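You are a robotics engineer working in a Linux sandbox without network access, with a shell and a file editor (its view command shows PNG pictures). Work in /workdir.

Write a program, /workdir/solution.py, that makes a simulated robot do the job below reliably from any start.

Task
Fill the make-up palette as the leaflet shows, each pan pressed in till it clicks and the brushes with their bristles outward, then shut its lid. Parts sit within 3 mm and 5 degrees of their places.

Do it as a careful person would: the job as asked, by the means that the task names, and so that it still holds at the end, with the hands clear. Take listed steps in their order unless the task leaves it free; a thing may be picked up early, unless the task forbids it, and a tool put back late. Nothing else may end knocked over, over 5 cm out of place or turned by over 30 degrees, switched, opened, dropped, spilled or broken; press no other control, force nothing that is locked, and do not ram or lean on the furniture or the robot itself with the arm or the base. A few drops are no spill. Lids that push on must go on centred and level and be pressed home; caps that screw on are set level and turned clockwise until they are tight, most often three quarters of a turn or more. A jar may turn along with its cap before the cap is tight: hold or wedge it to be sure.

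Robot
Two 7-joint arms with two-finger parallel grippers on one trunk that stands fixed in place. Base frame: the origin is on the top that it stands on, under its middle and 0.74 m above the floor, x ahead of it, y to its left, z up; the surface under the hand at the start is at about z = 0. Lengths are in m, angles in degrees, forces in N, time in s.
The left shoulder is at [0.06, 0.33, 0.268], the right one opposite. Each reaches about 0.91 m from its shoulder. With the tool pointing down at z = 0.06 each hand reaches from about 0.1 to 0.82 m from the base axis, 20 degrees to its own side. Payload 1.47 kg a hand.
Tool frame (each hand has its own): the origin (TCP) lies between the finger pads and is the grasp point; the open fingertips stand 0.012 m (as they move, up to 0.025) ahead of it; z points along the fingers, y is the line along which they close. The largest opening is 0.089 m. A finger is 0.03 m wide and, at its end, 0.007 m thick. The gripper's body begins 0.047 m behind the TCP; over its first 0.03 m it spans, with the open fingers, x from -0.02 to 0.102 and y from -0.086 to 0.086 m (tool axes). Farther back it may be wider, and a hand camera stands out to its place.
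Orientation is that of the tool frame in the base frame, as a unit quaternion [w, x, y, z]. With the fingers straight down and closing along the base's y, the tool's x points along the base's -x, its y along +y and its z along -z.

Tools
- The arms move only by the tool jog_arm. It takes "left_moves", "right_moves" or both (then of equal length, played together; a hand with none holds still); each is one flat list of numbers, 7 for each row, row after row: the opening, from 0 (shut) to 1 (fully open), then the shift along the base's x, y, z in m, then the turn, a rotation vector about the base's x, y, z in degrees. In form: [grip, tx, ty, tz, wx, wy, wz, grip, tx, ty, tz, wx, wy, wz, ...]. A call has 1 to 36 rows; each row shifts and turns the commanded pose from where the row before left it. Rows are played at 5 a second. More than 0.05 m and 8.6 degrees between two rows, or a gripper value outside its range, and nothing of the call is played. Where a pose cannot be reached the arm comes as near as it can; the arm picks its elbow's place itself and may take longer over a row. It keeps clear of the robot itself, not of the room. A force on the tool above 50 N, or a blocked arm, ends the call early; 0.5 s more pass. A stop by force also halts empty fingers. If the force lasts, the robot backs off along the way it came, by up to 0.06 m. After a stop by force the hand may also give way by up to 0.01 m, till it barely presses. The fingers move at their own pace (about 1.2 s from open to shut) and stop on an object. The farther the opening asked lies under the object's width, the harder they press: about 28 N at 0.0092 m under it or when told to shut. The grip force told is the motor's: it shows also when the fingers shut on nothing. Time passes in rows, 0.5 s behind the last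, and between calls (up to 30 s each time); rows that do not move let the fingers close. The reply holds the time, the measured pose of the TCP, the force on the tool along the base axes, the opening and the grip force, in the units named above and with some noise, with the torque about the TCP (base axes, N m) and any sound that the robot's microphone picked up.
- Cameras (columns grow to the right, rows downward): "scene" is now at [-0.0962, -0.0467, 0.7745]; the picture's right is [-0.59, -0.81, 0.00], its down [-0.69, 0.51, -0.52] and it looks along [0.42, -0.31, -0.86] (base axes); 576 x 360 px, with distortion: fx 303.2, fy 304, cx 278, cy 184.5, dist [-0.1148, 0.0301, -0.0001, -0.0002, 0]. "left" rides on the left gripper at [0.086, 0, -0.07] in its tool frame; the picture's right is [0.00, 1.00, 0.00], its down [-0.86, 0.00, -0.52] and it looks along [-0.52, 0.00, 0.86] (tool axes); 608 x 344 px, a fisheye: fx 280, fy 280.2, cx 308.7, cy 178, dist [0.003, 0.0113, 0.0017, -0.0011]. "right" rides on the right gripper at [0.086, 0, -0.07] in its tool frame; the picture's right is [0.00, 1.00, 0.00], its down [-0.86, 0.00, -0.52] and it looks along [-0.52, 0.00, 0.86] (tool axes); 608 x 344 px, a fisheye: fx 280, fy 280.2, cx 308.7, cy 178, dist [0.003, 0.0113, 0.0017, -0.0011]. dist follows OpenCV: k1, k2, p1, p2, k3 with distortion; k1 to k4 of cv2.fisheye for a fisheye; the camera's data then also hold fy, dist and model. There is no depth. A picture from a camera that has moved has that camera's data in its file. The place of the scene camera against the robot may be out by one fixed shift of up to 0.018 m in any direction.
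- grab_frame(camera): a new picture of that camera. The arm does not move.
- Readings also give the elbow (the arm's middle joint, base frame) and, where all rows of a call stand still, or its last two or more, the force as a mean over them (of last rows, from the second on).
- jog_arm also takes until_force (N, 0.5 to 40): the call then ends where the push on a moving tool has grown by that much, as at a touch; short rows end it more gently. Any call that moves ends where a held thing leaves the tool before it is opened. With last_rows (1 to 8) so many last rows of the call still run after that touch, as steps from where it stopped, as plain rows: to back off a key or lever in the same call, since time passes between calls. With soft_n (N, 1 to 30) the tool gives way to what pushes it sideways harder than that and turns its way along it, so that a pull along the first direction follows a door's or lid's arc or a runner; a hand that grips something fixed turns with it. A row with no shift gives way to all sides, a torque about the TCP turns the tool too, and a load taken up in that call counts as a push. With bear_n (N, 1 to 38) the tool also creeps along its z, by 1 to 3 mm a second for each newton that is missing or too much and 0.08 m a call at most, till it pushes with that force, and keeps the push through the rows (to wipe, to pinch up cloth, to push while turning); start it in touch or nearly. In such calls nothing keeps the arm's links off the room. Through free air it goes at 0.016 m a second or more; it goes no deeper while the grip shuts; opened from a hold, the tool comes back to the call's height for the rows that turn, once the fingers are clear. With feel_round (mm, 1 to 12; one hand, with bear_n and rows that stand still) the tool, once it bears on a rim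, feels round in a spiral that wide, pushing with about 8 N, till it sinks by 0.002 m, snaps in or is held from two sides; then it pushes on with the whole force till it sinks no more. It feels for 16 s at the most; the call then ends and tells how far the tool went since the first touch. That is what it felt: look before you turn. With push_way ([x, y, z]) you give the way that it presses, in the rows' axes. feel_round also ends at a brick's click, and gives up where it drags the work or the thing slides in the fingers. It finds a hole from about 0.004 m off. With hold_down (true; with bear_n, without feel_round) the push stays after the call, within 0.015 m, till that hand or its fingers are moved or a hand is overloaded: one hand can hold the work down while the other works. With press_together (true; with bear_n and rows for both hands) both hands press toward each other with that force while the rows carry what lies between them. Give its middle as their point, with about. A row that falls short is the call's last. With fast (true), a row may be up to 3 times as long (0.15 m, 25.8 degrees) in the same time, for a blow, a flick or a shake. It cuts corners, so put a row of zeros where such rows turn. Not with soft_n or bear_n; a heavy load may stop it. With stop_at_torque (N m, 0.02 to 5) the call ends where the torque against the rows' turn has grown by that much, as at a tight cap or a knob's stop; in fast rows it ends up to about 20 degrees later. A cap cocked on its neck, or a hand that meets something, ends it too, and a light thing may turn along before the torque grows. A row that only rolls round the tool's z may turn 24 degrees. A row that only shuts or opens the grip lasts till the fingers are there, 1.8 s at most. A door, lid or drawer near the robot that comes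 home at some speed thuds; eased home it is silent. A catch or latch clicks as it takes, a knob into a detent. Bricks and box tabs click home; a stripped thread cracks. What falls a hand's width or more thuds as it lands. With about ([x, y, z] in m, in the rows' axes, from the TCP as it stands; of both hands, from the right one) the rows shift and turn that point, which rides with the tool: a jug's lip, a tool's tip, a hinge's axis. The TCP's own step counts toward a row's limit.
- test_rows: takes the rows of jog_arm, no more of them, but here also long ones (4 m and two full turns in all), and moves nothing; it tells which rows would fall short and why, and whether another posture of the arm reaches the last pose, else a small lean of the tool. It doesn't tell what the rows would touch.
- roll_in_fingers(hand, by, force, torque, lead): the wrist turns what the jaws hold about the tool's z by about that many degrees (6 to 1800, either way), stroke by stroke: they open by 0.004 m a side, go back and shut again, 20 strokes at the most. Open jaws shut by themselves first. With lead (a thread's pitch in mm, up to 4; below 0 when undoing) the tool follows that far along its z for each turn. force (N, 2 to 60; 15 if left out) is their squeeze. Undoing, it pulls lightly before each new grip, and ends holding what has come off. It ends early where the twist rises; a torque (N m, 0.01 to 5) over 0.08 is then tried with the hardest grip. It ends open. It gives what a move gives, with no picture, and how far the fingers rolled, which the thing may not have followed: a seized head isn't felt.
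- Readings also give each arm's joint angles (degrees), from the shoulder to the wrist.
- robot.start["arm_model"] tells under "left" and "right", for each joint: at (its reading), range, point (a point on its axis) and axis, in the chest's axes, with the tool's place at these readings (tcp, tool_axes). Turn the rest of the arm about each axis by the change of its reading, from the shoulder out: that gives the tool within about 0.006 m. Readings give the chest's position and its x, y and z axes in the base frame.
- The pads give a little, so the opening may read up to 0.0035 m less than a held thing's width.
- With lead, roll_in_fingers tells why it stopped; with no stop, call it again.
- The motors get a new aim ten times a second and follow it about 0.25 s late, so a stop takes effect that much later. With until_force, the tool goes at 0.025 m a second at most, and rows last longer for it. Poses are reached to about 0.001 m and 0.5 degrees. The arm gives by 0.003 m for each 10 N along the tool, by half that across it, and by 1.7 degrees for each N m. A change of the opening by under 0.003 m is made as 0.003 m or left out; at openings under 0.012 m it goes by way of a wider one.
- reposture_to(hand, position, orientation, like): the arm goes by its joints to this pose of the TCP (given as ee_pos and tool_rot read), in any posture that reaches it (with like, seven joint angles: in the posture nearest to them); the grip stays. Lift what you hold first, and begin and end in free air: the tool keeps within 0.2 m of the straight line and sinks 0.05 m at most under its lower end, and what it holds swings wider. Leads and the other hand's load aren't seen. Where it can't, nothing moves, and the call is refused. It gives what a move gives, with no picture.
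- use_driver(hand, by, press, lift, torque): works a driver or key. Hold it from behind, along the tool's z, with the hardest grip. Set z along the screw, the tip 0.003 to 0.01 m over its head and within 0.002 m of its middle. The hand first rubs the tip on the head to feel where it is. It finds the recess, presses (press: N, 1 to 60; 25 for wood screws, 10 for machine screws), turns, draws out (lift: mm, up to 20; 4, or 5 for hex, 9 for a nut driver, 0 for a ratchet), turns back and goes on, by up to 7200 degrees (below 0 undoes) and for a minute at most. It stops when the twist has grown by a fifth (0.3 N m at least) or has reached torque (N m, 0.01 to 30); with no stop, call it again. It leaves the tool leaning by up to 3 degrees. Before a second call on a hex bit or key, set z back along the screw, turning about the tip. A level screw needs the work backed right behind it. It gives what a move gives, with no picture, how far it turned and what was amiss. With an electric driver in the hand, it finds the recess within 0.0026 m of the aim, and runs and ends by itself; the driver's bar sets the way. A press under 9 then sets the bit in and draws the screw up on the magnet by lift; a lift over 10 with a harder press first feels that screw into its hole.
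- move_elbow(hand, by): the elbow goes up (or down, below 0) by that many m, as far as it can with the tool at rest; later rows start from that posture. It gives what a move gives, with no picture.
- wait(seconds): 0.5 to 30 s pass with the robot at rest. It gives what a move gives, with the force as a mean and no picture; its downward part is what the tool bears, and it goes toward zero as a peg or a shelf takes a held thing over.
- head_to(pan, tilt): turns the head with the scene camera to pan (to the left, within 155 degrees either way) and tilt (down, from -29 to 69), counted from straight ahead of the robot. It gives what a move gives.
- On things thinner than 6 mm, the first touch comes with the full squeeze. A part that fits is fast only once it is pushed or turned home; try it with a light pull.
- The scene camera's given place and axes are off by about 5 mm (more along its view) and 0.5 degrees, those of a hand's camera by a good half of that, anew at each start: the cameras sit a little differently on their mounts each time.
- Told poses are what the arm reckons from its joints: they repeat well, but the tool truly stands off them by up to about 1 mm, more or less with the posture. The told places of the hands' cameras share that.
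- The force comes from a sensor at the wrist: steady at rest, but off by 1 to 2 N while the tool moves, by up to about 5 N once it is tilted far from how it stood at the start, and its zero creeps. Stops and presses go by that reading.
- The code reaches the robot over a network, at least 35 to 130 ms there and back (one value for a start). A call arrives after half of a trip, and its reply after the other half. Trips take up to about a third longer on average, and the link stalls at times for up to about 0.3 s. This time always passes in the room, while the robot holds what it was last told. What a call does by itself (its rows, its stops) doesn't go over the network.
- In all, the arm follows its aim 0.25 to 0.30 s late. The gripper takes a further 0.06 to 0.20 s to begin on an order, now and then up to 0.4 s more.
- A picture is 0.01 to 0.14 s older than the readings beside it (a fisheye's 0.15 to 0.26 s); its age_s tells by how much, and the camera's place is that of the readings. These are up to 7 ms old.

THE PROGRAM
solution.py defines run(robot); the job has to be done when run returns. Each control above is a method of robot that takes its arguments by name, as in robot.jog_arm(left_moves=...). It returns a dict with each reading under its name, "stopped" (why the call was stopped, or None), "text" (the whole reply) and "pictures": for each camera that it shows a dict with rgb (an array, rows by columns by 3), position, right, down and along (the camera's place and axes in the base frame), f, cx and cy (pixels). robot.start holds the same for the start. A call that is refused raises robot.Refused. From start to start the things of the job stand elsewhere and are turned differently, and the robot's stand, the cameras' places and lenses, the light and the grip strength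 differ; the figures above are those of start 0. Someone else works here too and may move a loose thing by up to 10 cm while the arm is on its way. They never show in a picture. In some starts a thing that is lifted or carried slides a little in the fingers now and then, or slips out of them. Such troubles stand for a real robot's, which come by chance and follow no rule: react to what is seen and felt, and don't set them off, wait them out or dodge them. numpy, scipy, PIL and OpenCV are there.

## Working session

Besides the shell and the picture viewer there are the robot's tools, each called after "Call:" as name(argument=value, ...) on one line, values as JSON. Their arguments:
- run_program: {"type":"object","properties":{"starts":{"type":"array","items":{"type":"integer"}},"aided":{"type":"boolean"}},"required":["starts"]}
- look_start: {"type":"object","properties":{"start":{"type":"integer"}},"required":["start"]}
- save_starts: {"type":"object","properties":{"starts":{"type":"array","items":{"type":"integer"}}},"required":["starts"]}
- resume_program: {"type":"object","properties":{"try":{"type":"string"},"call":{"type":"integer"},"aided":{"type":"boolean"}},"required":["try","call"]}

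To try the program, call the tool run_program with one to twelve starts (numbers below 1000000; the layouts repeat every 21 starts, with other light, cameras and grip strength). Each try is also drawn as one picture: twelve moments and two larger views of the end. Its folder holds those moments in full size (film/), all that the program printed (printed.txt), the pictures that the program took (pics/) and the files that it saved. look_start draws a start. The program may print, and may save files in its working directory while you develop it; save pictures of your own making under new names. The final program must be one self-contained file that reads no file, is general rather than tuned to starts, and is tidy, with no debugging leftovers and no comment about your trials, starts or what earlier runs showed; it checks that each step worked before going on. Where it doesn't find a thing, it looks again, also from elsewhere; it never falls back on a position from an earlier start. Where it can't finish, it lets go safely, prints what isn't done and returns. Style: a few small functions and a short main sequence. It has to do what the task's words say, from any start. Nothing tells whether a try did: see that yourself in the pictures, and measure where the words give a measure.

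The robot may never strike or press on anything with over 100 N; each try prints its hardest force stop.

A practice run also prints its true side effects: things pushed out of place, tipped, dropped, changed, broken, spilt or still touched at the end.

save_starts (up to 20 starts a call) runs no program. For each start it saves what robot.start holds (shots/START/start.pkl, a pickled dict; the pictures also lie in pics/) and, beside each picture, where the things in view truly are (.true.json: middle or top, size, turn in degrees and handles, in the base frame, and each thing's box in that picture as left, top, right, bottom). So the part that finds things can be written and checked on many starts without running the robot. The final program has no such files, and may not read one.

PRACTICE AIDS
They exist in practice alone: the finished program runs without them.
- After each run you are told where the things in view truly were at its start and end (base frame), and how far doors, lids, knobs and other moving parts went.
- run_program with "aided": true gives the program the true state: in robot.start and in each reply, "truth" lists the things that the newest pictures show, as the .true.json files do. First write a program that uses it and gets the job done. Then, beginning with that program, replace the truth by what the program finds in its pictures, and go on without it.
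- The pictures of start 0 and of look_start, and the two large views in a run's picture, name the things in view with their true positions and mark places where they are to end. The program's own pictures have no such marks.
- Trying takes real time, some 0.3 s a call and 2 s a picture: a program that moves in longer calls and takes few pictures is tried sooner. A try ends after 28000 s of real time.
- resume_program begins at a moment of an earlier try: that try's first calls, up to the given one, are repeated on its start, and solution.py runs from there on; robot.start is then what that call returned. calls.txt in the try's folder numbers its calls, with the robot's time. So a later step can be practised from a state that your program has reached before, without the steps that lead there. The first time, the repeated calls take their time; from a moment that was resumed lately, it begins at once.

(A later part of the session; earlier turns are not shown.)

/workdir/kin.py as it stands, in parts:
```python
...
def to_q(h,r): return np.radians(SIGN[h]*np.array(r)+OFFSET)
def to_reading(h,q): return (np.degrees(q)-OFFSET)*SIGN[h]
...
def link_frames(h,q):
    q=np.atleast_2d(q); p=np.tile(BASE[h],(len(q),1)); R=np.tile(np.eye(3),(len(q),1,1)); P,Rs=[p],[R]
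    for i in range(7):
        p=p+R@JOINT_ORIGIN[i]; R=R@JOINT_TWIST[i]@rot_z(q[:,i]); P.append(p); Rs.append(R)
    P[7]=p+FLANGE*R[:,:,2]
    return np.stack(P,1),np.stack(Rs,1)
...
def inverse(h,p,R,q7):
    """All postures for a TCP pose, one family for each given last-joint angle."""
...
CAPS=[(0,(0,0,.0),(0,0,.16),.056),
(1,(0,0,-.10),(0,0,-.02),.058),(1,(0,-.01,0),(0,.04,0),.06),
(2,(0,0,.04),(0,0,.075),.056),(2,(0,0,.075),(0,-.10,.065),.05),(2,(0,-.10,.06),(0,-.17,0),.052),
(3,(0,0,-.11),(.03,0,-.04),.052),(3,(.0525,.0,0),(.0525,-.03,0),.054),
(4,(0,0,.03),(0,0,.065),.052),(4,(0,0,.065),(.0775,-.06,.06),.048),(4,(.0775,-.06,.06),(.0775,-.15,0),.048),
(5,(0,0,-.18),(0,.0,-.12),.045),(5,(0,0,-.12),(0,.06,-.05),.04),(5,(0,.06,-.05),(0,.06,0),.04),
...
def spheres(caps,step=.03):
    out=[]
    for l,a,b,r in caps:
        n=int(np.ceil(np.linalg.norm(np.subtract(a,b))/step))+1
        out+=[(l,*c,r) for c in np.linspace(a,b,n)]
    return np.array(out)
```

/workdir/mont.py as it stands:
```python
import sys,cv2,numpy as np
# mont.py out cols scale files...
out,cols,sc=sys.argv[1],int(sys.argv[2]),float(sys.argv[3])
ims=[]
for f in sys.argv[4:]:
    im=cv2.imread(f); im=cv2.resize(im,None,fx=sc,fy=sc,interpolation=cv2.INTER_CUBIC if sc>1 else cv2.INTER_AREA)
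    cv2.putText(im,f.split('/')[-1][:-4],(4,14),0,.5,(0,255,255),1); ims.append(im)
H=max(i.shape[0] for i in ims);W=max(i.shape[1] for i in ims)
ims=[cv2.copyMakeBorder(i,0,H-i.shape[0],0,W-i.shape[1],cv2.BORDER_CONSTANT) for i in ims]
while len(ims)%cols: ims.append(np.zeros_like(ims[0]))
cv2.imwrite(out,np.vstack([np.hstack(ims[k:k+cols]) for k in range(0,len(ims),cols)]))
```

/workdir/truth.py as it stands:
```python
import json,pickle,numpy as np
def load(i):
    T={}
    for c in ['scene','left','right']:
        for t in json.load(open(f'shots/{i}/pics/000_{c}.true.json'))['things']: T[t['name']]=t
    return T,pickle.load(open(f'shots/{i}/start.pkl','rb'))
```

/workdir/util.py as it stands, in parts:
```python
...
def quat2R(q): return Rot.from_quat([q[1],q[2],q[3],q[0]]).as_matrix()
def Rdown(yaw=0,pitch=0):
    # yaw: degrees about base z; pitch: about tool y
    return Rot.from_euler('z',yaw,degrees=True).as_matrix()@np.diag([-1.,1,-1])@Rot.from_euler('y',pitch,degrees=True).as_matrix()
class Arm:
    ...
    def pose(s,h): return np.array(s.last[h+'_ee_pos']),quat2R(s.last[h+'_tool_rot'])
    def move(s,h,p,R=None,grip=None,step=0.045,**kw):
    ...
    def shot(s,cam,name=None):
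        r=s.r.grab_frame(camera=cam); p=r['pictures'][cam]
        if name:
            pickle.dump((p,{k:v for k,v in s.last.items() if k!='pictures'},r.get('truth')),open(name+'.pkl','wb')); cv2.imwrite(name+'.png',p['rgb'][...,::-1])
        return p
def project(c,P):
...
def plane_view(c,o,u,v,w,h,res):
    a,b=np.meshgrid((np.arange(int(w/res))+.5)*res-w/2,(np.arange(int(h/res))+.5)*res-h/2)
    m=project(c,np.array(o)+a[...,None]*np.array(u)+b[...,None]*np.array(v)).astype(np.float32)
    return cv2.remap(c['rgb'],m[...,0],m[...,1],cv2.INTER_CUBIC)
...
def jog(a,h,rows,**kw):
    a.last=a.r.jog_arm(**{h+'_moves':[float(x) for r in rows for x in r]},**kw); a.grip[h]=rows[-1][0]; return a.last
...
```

```bash
cd /workdir; head -24 runs/007_start17/printed.txt; R=runs/007_start17; python3 mont.py pics/a.png 4 0.8 $R/l_{00,03,06,13,25,28}.png $R/s_{00,03,06,13,25,28}.png
```

```text
[-38.90797685 -18.82197376  32.83568829  54.0710349  127.00820493
 -79.97986095 107.        ]
rep dq 171.0 T 4.6 real 4.6 err [-1.6  0.1  1.2  0.1  0.3 -0.3 -0.3] [ 0.3  0.4 -0. ] None
rep dq 44.0 T 3.8 real 2.1 err [ 0.3  0.1 -0.4 -0.1 -0.2  0.1 -0.1] [-0.6 -1.  -0.2] None
rep dq 149.0 T 4.5 real 3.9 err [ -41.6   18.9   11.7  -14.2  193.9 -143.9 -153.7] [-0.1 -0.  -0.2] None
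  jog [ 31.  -46.3  18.6 107.2  45.1 -69.2 -33.8] [-1.5  2.4  0.5 -5.5  0.7  2.5 -1.8] [-0.5  0.   0.   0.   0.1  0.2  0.3]
rep dq 166.0 T 4.0 real 3.6 err [-1.7 -0.2 -1.4  0.4  2.  -1.6 -0.4] [-0.2  0.3 -0.2] None
rep dq 139.0 T 4.4 real 3.7 err [ 0.5  1.5 -1.5 -0.3  1.4  1.2 -0.6] [ 0.8 -0.4  0.6] None
rep dq 269.0 T 6.1 real 5.1 err [-1.9 -0.2  0.5 -0.1  1.4 -0.9 -0.1] [ 0.4 -0.7  0.5] None
rep dq 127.0 T 5.2 real 4.3 err [ 36.9 -16.5  13.3  -0.9  53.4  -1.5 -83.6] [-0.2  0.3  0. ] None
  jog [ 58.8 -62.  -21.9 112.5  28.8 -35.8  74.8] [-1.2  3.4  0.1 -4.9  1.9  2.4  0. ] [ 0.  -0.1  0.   0.   0.   0.1 -0.1]
rep dq 155.0 T 3.7 real 3.3 err [-4.9  2.1  1.2  0.7 -0.7  3.1  4.5] [-0.  -0.2  0.4] None
rep dq 117.0 T 3.2 real 2.9 err [ 1.3 -0.8  0.4 -0.5 -2.9 -0.5 -1.8] [-0.5  0.1  0.1] None
rep dq 108.0 T 3.0 real 2.7 err [ 0.2 -0.2  0.  -0.1 -0.2 -0.3 -0. ] [-0.6  0.2 -0.3] None
rep dq 327.0 T 7.3 real 4.7 err [-1.2  1.1 -0.6 -0.   1.9 -0.6 -1.4] [-0.1 -0.6  0. ] None
  jog [  79.6  -58.9  -45.    96.6 -156.1  -53.1 -156.1] [ 0.7  3.3  0.1 -5.1  0.9 -2.   1.6] [-0.3  0.1  0.   0.2  0.4  0.1 -0.3]
rep dq 131.0 T 3.3 real 2.7 err [ 0.3 -0.5  0.5  0.4  1.   0.1 -1.7] [-1.1  0.4  0.3] None
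rep dq 161.0 T 4.1 real 3.5 err [-0.7 -0.9 -0.2 -0.2  0.9 -0.7  0.2] [ 0.  -0.5  0. ] None
rep dq 246.0 T 5.7 real 4.0 err [ 1.1  0.1 -0.4 -0.  -0.5  0.8  0.5] [-0.2 -0.2 -0.2] None
rep dq 137.0 T 3.7 real 3.3 err [ 0.1  1.1 -0.7 -0.4  1.6  1.3 -0.9] [-0.4 -0.3  0.5] None
  jog [-74.1 -29.4 -90.7 119.8  65.5  12.5 144.3] [-2.5  3.6  1.5 -0.9 -0.9  3.   3.8] [ 0.1  0.2 -0.1  0.   0.3  0.1 -0.2]
rep dq 151.0 T 3.7 real 3.3 err [ 0.6 -0.1 -0.  -0.2 -0.5  0.2 -0.1] [-0.   0.2  0.3] None
rep dq 173.0 T 4.3 real 3.2 err [-0.4  0.3 -0.2 -0.5  0.6  0.5 -0.3] [-0.4  0.1  0.8] None
rep dq 303.0 T 6.8 real 5.0 err [ 0.  -0.2  0.1  0.2 -0.2 -0.1 -0. ] [-0.6 -0.3  0. ] None
```

View /workdir/pics/a.png

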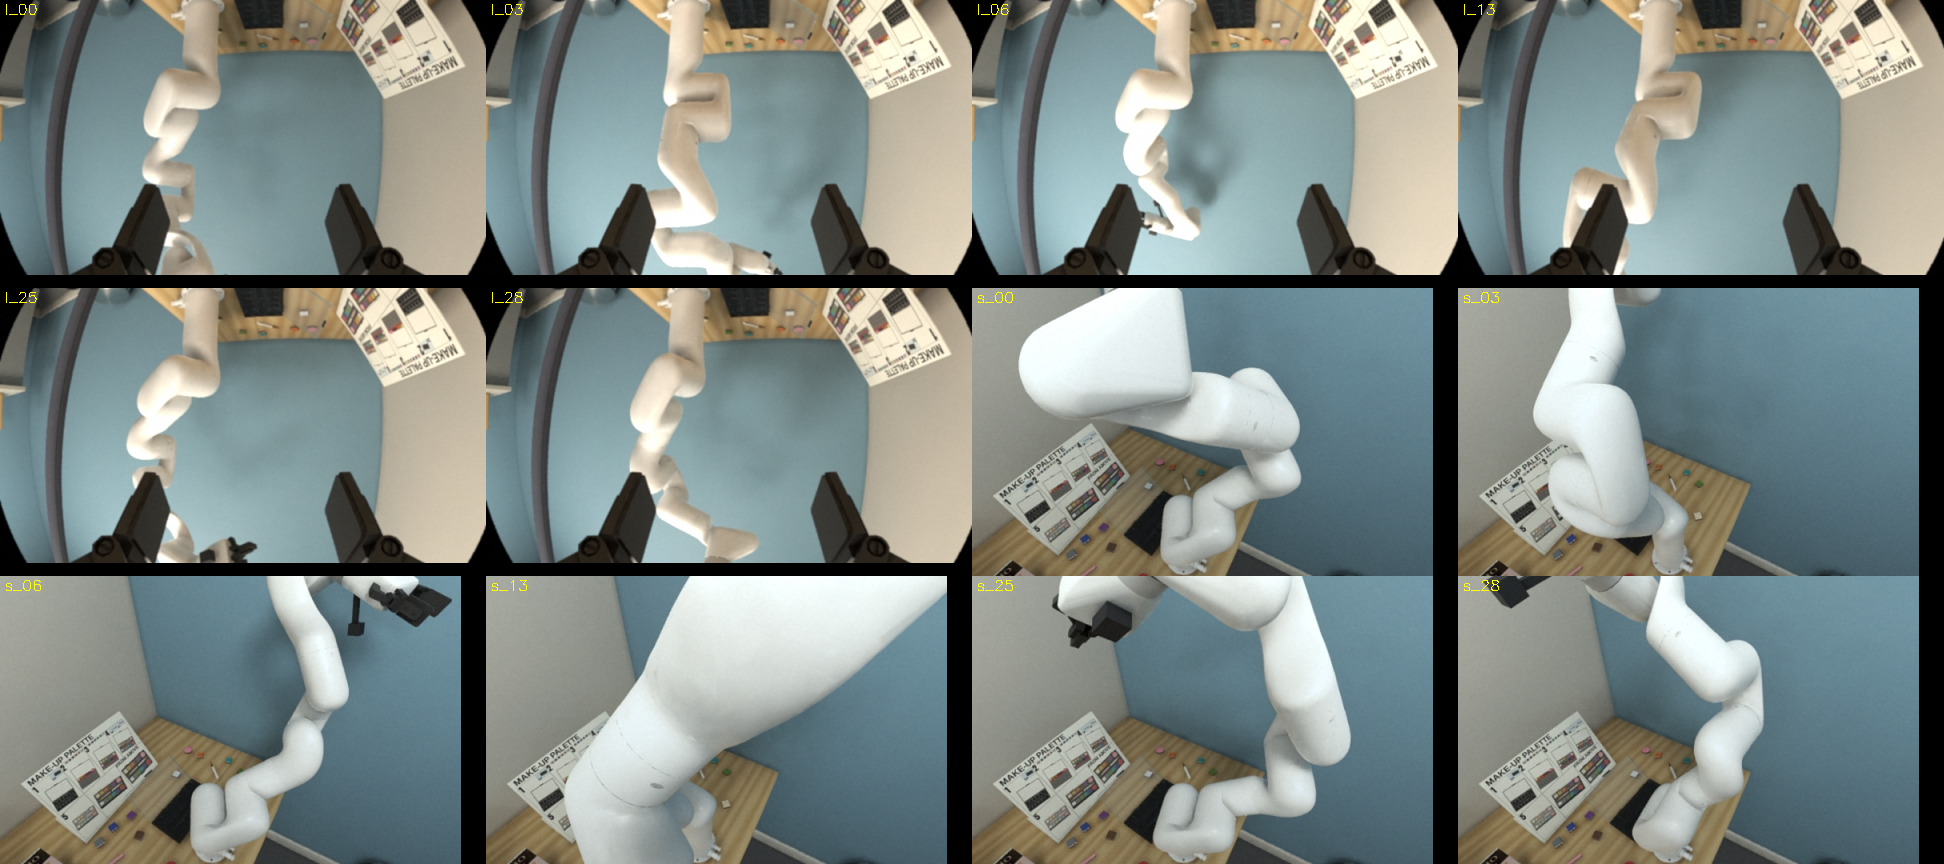

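```bash
cd /workdir; cat > carve.py <<'E'
from kin import *
from util import *
from truth import *
import glob
views=[]
def bg(c):
    im=cv2.GaussianBlur(c['rgb'],(0,0),.7).astype(float); r,g,b=im[...,0],im[...,1],im[...,2]; s=im.sum(2)+1
    blue=((b-r)/s>.07)&(g>50); wood=((r-b)/s>.16)&(g>70)
    return cv2.erode((blue|wood).astype(np.uint8),np.ones((2,2)))>0
for f in sorted(glob.glob('runs/007_start17/[ls]_*.pkl'))+sorted(glob.glob('runs/003_start1/h_*.pkl'))+sorted(glob.glob('runs/002_start1/x_?s.pkl')):
    c,last,_=pickle.load(open(f,'rb')); views.append((c,last,bg(c),['right']))
for i in range(20):
    d=load(i)[1]; c=d['pictures']['scene']; views.append((c,d,bg(c),['right','left']))
g=np.arange(-.24,.2401,.006); G=np.stack(np.meshgrid(g,g,g,indexing='ij'),-1).reshape(-1,3).astype(np.float32)
out={}
for l in range(1,8):
    X=G+(np.array([0,0,-.06]) if l==7 else 0); cnt=np.zeros(len(G),np.int16); idx=np.arange(len(G))
    for c,last,m,hs in views:
        for h in hs:
            P,R=link_frames(h,to_q(h,last[h+'_joint angles'])); W=P[0,l]+X[idx]@R[0,l].T; d=W-c['position']
            ok=d@c['along']>.5*np.linalg.norm(d,axis=1); uv=np.round(np.nan_to_num(project(c,W))).clip(-9,9999).astype(int)
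            ok&=(uv>=0).all(1)&(uv[:,0]<m.shape[1])&(uv[:,1]<m.shape[0])
            cnt[idx[ok]]+=m[uv[ok,1],uv[ok,0]]; idx=idx[cnt[idx]<3]
    out[l]=X[idx]
pickle.dump(out,open('carved.pkl','wb'))
E
time python3 carve.py; cat > carveshow.py <<'E'
from kin import *
import pickle,cv2,sys
out=pickle.load(open('carved.pkl','rb')); S=spheres(CAPS,.01); rows=[]
for l in range(1,8):
    X=out[l]; row=[]
    for a,b in((0,1),(0,2),(1,2)):
        im=np.full((290,290,3),255,np.uint8); T=lambda x,y:(int(145+x*600),int(145-(y+(.06 if l==7 and b==2 else 0))*600))
        H=np.zeros((290,290))
        for x in X: u,v=T(x[a],x[b]); H[max(v-2,0):v+2,max(u-2,0):u+2]+=1
        im[H>0]=(220-np.minimum(H[H>0]*4,150))[:,None]
        for k in np.arange(-.2,.21,.05): cv2.line(im,T(k,-.3),T(k,.3),(255,200,200) if abs(k)>.01 else (255,0,0));cv2.line(im,T(-.3,k),T(.3,k),(255,200,200) if abs(k)>.01 else (255,0,0))
        m=np.zeros((290,290),np.uint8)
        for s in S[S[:,0]==l]: cv2.circle(m,T(s[1+a],s[1+b]),int(s[4]*600),255,-1)
        cv2.drawContours(im,cv2.findContours(m,cv2.RETR_EXTERNAL,cv2.CHAIN_APPROX_NONE)[0],-1,(0,0,255),1)
        cv2.putText(im,f"{l} {'xyz'[a]}{'xyz'[b]}",(3,15),0,.5,(0,0,0)); row.append(im)
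    rows.append(np.vstack(row))
cv2.imwrite('pics/a.png',np.hstack(rows))
E
python3 carveshow.py
```

```text
real	0m12.619s
user	0m22.624s
sys	0m1.633s
```

View /workdir/pics/a.png

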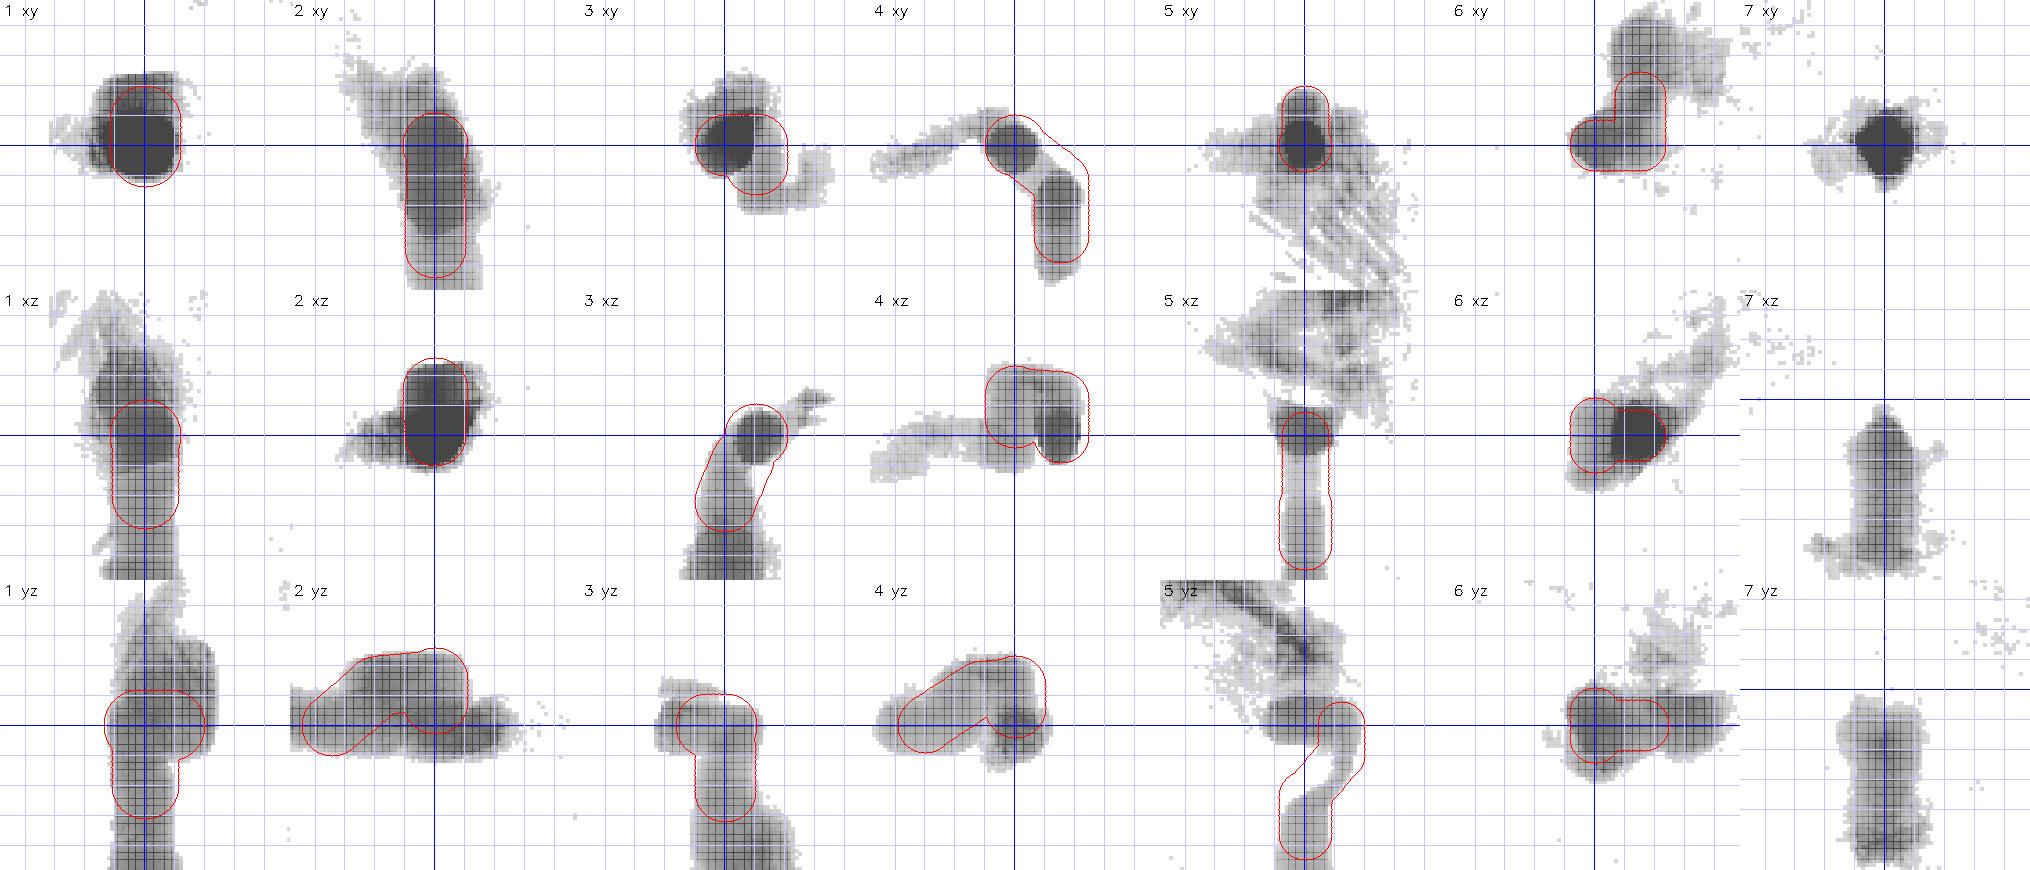

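```bash
cd /workdir; cat >> util.py <<'E'
def rep(a,h,q,tag=''):
    P,R=link_frames(h,q); x,y,z,w=Rot.from_matrix(R[0,7]).as_quat(); t0=a.last['clock']; t=time.time(); q0=to_q(h,a.last[h+'_joint angles'])
    try: a.last=a.r.reposture_to(hand=h,position=P[0,7].tolist(),orientation=[w,x,y,z],like=to_reading(h,q).tolist())
    except a.r.Refused as e: print(tag,'refused',e); return False
    print(tag,'q',np.round(np.degrees(q)).astype(int),'dq',np.round(np.degrees(abs(q-q0).max())),'T',round(a.last['clock']-t0,1),'real',round(time.time()-t,1),'err',np.round(np.array(a.last[h+'_joint angles'])-to_reading(h,q),1),np.round((a.pose(h)[0]-P[0,7])*1e3,1),a.last['stopped'])
    return True
def near(a,h,p,R):
    Q=inverse(h,np.array(p,float),R,np.radians(np.arange(-170,171,1.)))
    return Q[np.argmin((abs(Q-to_q(h,a.last[h+'_joint angles']))*[1,1,1,1,.5,.5,.1]).sum(1))]
E
cat kin.py util.py > solution.py; cat >> solution.py <<'E'
def run(robot):
    a=Arm(robot); h='right'
    a.move('left',[0.35,0.1,0.4]); 
    rep(a,'left',np.radians([-38.9,-18.8,32.8,54.07,127,-80,107]))
    c=a.shot('left'); m=c['position']+0.33*c['along']-0.06*c['down']; print(m)
    rep(a,h,np.radians([-40,-25,0,55,0,80,60]))
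    a.move(h,[.3,-.3,.33],Rdown(-10)); 
    for y,gs in((-10,(.5,)),(-100,(1,.5,.2,0))):
        for g in gs:
            a.move(h,m-[0,0,.07],Rdown(y),g); jog(a,h,[[g,0,0,0,0,0,0]]); a.shot('left','g_%d_%d'%(-y,g*10))
    a.move(h,[.3,-.4,.33],Rdown(-90),1)
    # mast
    rep(a,'left',near(a,'left',[.3,.05,.35],Rdown(-130,-25))); a.shot('left','m_0')
    rep(a,'left',near(a,'left',[.1,.12,.25],Rdown(-100,-15))); a.shot('left','m_1')
    rep(a,'left',near(a,'left',[.15,.0,.2],Rdown(-180,0))); a.shot('left','m_2')
    rep(a,'left',near(a,'left',[.3,.25,.45],Rdown(-90,0)))
    rep(a,h,near(a,h,[.3,-.2,.25],Rdown(0,0)))
    rep(a,h,near(a,h,[.27,-.2,.2],Rdown(70,-10))); a.shot(h,'m_3')
    rep(a,h,near(a,h,[.3,-.4,.25],Rdown(-40,0)))
    # swivel sweeps
    for p in([.33,-.33,.12],[.28,-.33,.1],[.24,-.33,.1],[.21,-.33,.1]):
        Q=inverse(h,np.array(p),Rdown(-90),np.radians(np.arange(-170,171,1.)))
        Q=Q[(abs(Q[:,2])<1.6)&(abs(Q[:,4])<2.4)&(Q[:,5]>0)&(abs(Q[:,1])<1.3)]
        for q7 in (0,-20,-40,-20,20,40,20,0):
            ref=to_q(h,a.last[h+'_joint angles']); c=Q[abs(Q[:,6]-np.radians(-90+180+q7-180))<.01] if 0 else None
            mid=Q[np.argmin(abs(Q[:,4])+abs(Q[:,2])),6]; c=Q[abs(Q[:,6]-mid-np.radians(q7))<.01]
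            if not len(c): print('none',p,q7); continue
            q=c[np.argmin(abs(c-ref).sum(1))]; P,_=link_frames(h,q)
            if P[0,4,1]<-.66: continue
            rep(a,h,q,f'{p[0]} {q7}')
E
```

```text
(no output)
```

Call:
run_program(starts=[17])

```text
start 17: the program crashed; ended at 67 s after 51 calls; force stops 0; side effects: none; picture: runs/008_start17/film.png
truly, at the start (base frame, m): make-up palette middle [0.221, -0.395, 0.007], turned -92.0 degrees; pink eye brush middle [0.314, -0.092, 0.005], turned 73.0 degrees; white eye brush middle [0.226, -0.613, 0.005], turned -39.0 degrees; champagne eye shadow pan middle [0.046, -0.517, 0.006], turned -46.0 degrees; gilt eye shadow pan middle [0.212, -0.104, 0.006], turned -6.0 degrees; copper eye shadow pan middle [0.329, -0.655, 0.006], turned -62.0 degrees; cocoa eye shadow pan middle [0.302, -0.217, 0.006], turned -71.0 degrees; plum eye shadow pan middle [0.383, -0.258, 0.006], turned -90.0 degrees; frost eye shadow pan middle [0.358, -0.505, 0.006], turned 4.0 degrees; slate eye shadow pan middle [0.405, -0.12, 0.006], turned -15.0 degrees; moss eye shadow pan middle [0.113, -0.664, 0.006], turned -15.0 degrees; lagoon eye shadow pan middle [0.194, -0.695, 0.006], turned 107.0 degrees; navy eye shadow pan middle [0.408, -0.186, 0.006], turned 79.0 degrees; petal blush pan middle [0.402, -0.652, 0.006], turned 174.0 degrees; poppy blush pan middle [0.133, -0.192, 0.006], turned 165.0 degrees; header card middle [0.401, 0.075, 0.104], turned -90.0 degrees
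truly, at the end (base frame, m): make-up palette middle [0.221, -0.395, 0.007], turned -92.0 degrees; pink eye brush middle [0.314, -0.092, 0.005], turned 73.0 degrees; white eye brush middle [0.226, -0.613, 0.005], turned -39.0 degrees; champagne eye shadow pan middle [0.046, -0.517, 0.006], turned -46.0 degrees; gilt eye shadow pan middle [0.212, -0.104, 0.006], turned -6.0 degrees; copper eye shadow pan middle [0.329, -0.655, 0.006], turned -62.0 degrees; cocoa eye shadow pan middle [0.302, -0.217, 0.006], turned -71.0 degrees; plum eye shadow pan middle [0.383, -0.258, 0.006], turned -90.0 degrees; frost eye shadow pan middle [0.358, -0.505, 0.006], turned 4.0 degrees; slate eye shadow pan middle [0.405, -0.12, 0.006], turned -15.0 degrees; moss eye shadow pan middle [0.113, -0.664, 0.006], turned -15.0 degrees; lagoon eye shadow pan middle [0.194, -0.695, 0.006], turned 107.0 degrees; navy eye shadow pan middle [0.408, -0.186, 0.006], turned 79.0 degrees; petal blush pan middle [0.402, -0.652, 0.006], turned 174.0 degrees; poppy blush pan middle [0.133, -0.192, 0.006], turned 165.0 degrees; make-up palette lid middle [0.351, -0.4, 0.052], turned to 140.0 degrees (shut 0.0, open 140.0)
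truly, parts that move: make-up palette lid turns from 0 (shut) to 140 (open) degrees: 140 at the start, 140 to 140 on the way, 140 at the end
5  16 -26  51 -70] dq 24.0 T 1.3 real 1.0 err [-0.8  0.6  0.9 -0.   0.9 -0.4 -0.6] [ 0.4 -0.2 -0.4] None
0.33 0 q [  0 -32   0  15   0  47 -90] dq 34.0 T 1.4 real 1.4 err [ 1.   0.  -1.2 -0.  -0.8 -0.   0.7] [ 0.2  0.  -0.1] None
0.28 0 q [  0 -43   0   5   0  48 -90] dq 12.0 T 1.0 real 1.0 err [ 1.1 -0.2 -1.4  0.1 -1.3  0.   1.1] [-0.2  0.3  0.1] None
0.28 -20 q [ -24  -48   30    6   28   53 -110] dq 32.0 T 1.5 real 1.4 err [-0.7 -0.2  0.7 -0.1  0.6  0.1 -0.5] [ 0.  -0.2 -0.2] None
0.28 -40 refused it found no way there; nothing moved
0.28 -20 q [ -24  -48   30    6   28   53 -110] dq 1.0 T 0.9 real 0.7 err [-0.6 -0.2  0.6 -0.1  0.6  0.1 -0.5] [ 0.1 -0.2  0. ] None
0.28 20 q [ 24 -48 -30   6 -28  53 -70] dq 61.0 T 2.0 real 1.8 err [ 0.6 -0.2 -0.9 -0.1 -0.6  0.1  0.5] [ 0.3 -0.1  0. ] None
0.28 40 q [ 48 -66 -56   9 -53  71 -50] dq 25.0 T 1.2 real 1.2 err [-2.   2.4  1.7  0.2  2.2 -2.3 -1.7] [ 0.2 -0.   0.3] None
0.28 20 q [ 24 -48 -30   6 -28  53 -70] dq 24.0 T 1.3 real 1.1 err [ 0.8 -0.  -0.6 -0.3 -0.6  0.3  0.7] [ 0.2 -0.   0.2] None
0.28 0 q [  0 -43   0   5   0  48 -90] dq 31.0 T 1.3 real 1.9 err [ 0.9  0.  -1.  -0.  -1.2  0.1  0.9] [-0.5  0.  -0.1] None
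0.24 0 q [ 16 -63 -23  -1 -23  62 -74] dq 22.0 T 1.2 real 1.0 err [-0.3 -0.1  0.4  0.1  0.4 -0.3 -0.3] [ 0.2  0.4 -0.1] None
none [0.24, -0.33, 0.1] -20
0.24 -40 refused it found no way there; nothing moved
none [0.24, -0.33, 0.1] -20
none [0.24, -0.33, 0.1] 20
none [0.24, -0.33, 0.1] 40
none [0.24, -0.33, 0.1] 20
0.24 0 q [ 16 -63 -23  -1 -23  62 -74] dq 0.0 T 0.9 real 0.6 err [-0.5 -0.3  0.4  0.2  0.4 -0.  -0.5] [-0.2 -0.4  0.1] None
Traceback (most recent call last):
  File "solution.py", line 142, in run
    mid=Q[np.argmin(abs(Q[:,4])+abs(Q[:,2])),6]; c=Q[abs(Q[:,6]-mid-np.radians(q7))<.01]
          ~~~~~~~~~^^^^^^^^^^^^^^^^^^^^^^^^^
ValueError: attempt to get argmin of an empty sequence
```

```bash
cd /workdir; head -22 runs/008_start17/printed.txt | cut -c1-170; python3 - <<'E'
from kin import *
from util import *
ims=[]
for n in('g_10_5','g_100_10','g_100_5','g_100_2','g_100_0'):
    c,last,_=pickle.load(open(f'runs/008_start17/{n}.pkl','rb')); p=np.array(last['right_ee_pos']);R=quat2R(last['right_tool_rot'])
    ax=R[:,0] if n=='g_10_5' else R[:,1]
    im=plane_view(c,p-R[:,2]*.07,ax,R[:,2],.24,.24,.0004); im=(255*(im/255.)**.6).astype(np.uint8)
    for k in range(-12,13,2):
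        col=(255,0,0) if k==0 else (255,255,0)
        o=im.copy(); cv2.line(o,(300+k*25,0),(300+k*25,600),col); im=cv2.addWeighted(im,.6,o,.4,0)
    for k in range(-18,6,2):
        col=(255,0,0) if k==0 else (255,255,0)
        o=im.copy(); cv2.line(o,(0,475+k*25),(600,475+k*25),col); im=cv2.addWeighted(im,.6,o,.4,0)
    print(n,np.round(R.T@(c['position']-p),3)); ims.append(im)
ims.append(np.zeros_like(im))
cv2.imwrite('pics/a.png',np.vstack([np.hstack(ims[:3]),np.hstack(ims[3:])])[...,::-1])
E
R=runs/008_start17;python3 mont.py pics/b.png 2 1.2 $R/m_?.png
```

```text
 q [-39 -19  33  54 127 -80 107] dq 171.0 T 4.6 real 3.8 err [-2.4  0.3  1.8  0.3  0.4 -0.6 -0.4] [-0.4  0.2 -0.5] None
[ 0.228975 -0.106044  0.333407]
 q [-40 -25   0  55   0  80  60] dq 44.0 T 2.5 real 2.4 err [ 0.7  0.  -0.6  0.  -0.2  0.   0. ] [-0.4 -0.5 -0.3] None
 q [-59   9  30  87 151 -86 105] dq 33.0 T 1.4 real 1.6 err [-1.5 -0.1  1.8 -0.  -0.3  0.1  0.4] [ 0.2  0.5 -0.1] None
 q [-58 -34  -6  37 166 -60  43] dq 62.0 T 2.2 real 1.7 err [-2.5 -0.2  1.3  0.1  1.2 -0.3 -1.9] [ 0.2 -0.3  0.3] None
 q [-65 -23  -9  36  -4  59 -71] dq 169.0 T 4.9 real 4.3 err [-1.8 -0.2  1.8  0.   0.6  0.1 -0.5] [-0.3  0.1  0.1] None
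 q [ -55  -41   19   69   13  107 -127] dq 57.0 T 1.9 real 1.7 err [-5.3  1.1  2.3  0.1  2.1 -0.6 -3. ] [ 0.1  0.2 -0.1] None
 refused it found no way there; nothing moved
 q [-42 -85  45  21  56 101  85] dq 91.0 T 2.6 real 2.8 err [ 2.5  2.5 -0.4  0.3 -1.2 -2.8  1.7] [ 0.5 -0.2 -0.5] None
 q [-86 -74  43  33  41  99 156] dq 69.0 T 2.2 real 1.9 err [-0.6 -0.6  0.  -0.1  0.4  0.4 -0.3] [ 0.5 -0.5  0.7] None
0.33 0 q [  0 -32   0  15   0  47 -90] dq 246.0 T 5.5 real 4.0 err [ 1.5 -0.1 -1.7  0.1 -1.1 -0.1  0.7] [ 0.3 -0.1  0.1] None
0.33 -20 q [ -32  -37   35   16   26   51 -110] dq 36.0 T 1.5 real 1.9 err [-0.6  0.   0.4 -0.1  0.3  0.2 -0.5] [ 0.3 -0.5  0.1] None
0.33 -40 q [ -58  -56   59   19   51   68 -130] dq 25.0 T 1.3 real 1.2 err [-0.7 -1.2  0.8 -0.1  0.9  0.7 -0.8] [ 0.6  0.1 -0.1] None
0.33 -20 q [ -32  -37   35   16   26   51 -110] dq 27.0 T 1.3 real 1.2 err [-0.4 -0.2  0.3 -0.   0.4  0.2 -0.2] [0.  0.  0.4] None
0.33 20 q [ 32 -37 -35  16 -26  51 -70] dq 70.0 T 2.2 real 1.9 err [-0.6  0.4  0.9 -0.   0.7 -0.1 -0.3] [ 0.2 -0.   0.1] None
0.33 40 q [ 58 -56 -59  19 -51  68 -50] dq 27.0 T 1.2 real 1.6 err [-1.9  2.3  1.3  0.3  1.9 -2.2 -1.5] [ 0.3 -0.1 -0.2] None
0.33 20 q [ 32 -37 -35  16 -26  51 -70] dq 24.0 T 1.3 real 1.0 err [-0.8  0.6  0.9 -0.   0.9 -0.4 -0.6] [ 0.4 -0.2 -0.4] None
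0.33 0 q [  0 -32   0  15   0  47 -90] dq 34.0 T 1.4 real 1.4 err [ 1.   0.  -1.2 -0.  -0.8 -0.   0.7] [ 0.2  0.  -0.1] None
0.28 0 q [  0 -43   0   5   0  48 -90] dq 12.0 T 1.0 real 1.0 err [ 1.1 -0.2 -1.4  0.1 -1.3  0.   1.1] [-0.2  0.3  0.1] None
0.28 -20 q [ -24  -48   30    6   28   53 -110] dq 32.0 T 1.5 real 1.4 err [-0.7 -0.2  0.7 -0.1  0.6  0.1 -0.5] [ 0.  -0.2 -0.2] None
0.28 -40 refused it found no way there; nothing moved
0.28 -20 q [ -24  -48   30    6   28   53 -110] dq 1.0 T 0.9 real 0.7 err [-0.6 -0.2  0.6 -0.1  0.6  0.1 -0.5] [ 0.1 -0.2  0. ] None
g_10_5 [ 0.024  0.377 -0.094]
g_100_10 [ 0.024  0.377 -0.094]
g_100_5 [ 0.024  0.377 -0.094]
g_100_2 [ 0.024  0.377 -0.094]
g_100_0 [ 0.024  0.377 -0.094]
```

View /workdir/pics/a.png

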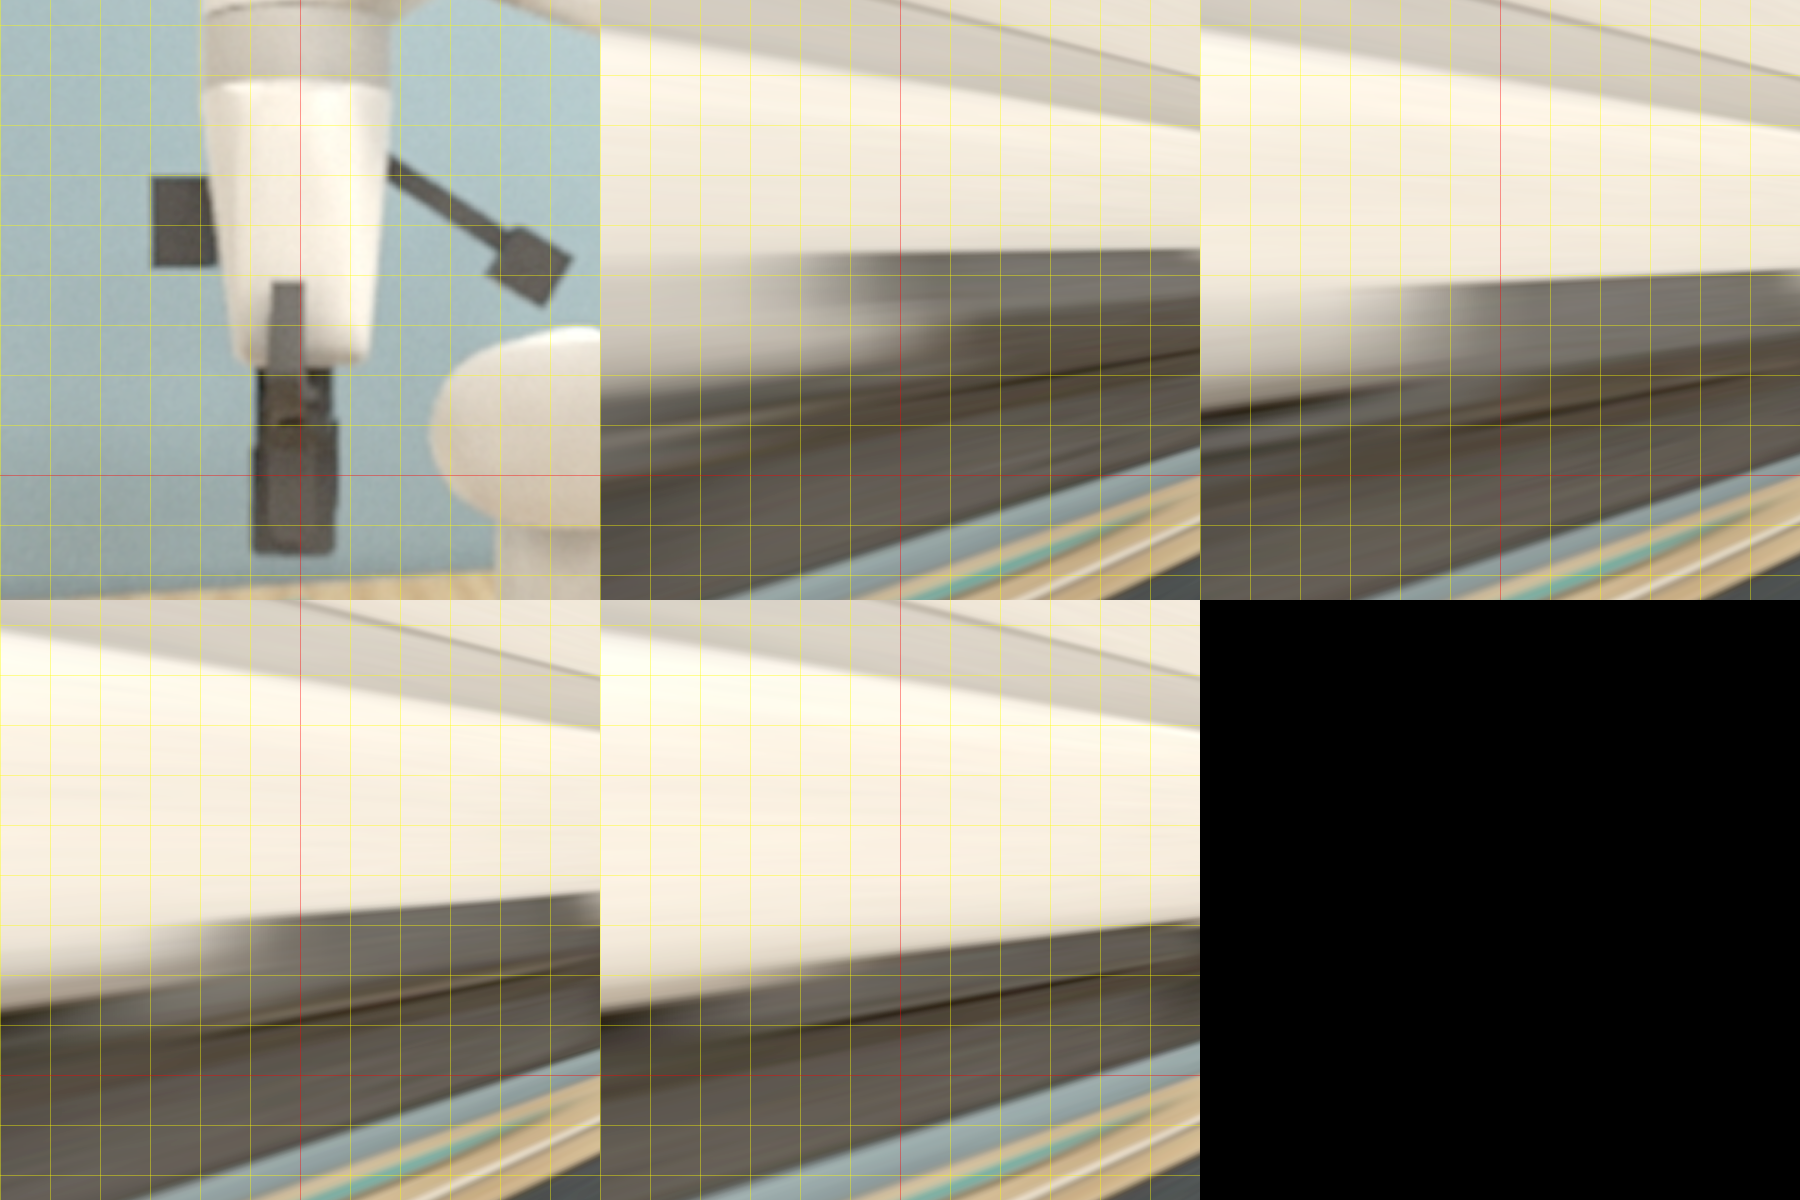

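View /workdir/pics/b.png

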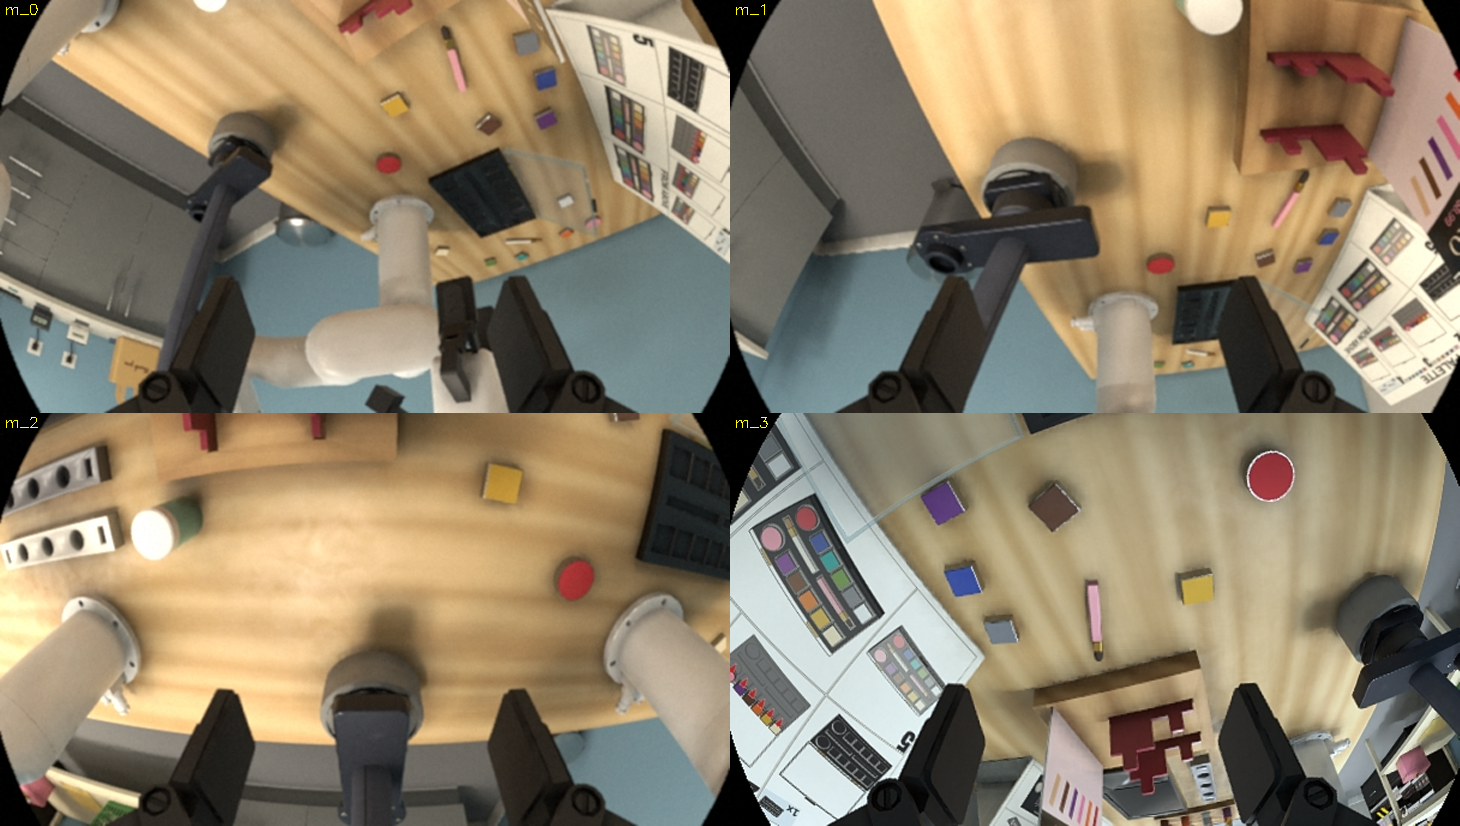

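```bash
cd /workdir
python3 - <<'E'
from kin import *
from util import *
from truth import *
def top(c,z,res=.003,x0=-.2,x1=.8,y0=-1.0,y1=.6):
    im=plane_view(c,[(x0+x1)/2,(y0+y1)/2,z],[0,-1,0],[-1,0,0],y1-y0,x1-x0,res)
    for y in np.arange(y0,y1,.1):
        u=int((y1-y)/res); cv2.line(im,(u,0),(u,999),(0,255,0) if abs(y)<.01 else (0,120,0),1); cv2.putText(im,'%.1f'%y,(u,10),0,.3,(255,255,0))
    for x in np.arange(x0,x1,.1):
        v=int((x1-x)/res); cv2.line(im,(0,v),(999,v),(0,255,0) if abs(x)<.01 else (0,120,0),1); cv2.putText(im,'%.1f'%x,(0,v),0,.3,(255,255,0))
    return im
ims=[]
for i,cam,z in((1,'scene',0),(1,'scene',-.74),(7,'right',0),(15,'scene',0),(15,'scene',-.74),(4,'scene',-.74)):
    ims.append(top(load(i)[1]['pictures'][cam],z,.0026,y0=-1.1,y1=.5))
cv2.imwrite('pics/a.png',np.vstack([np.hstack(ims[:3]),np.hstack(ims[3:])])[...,::-1])
E
```

```text
(no output)
```

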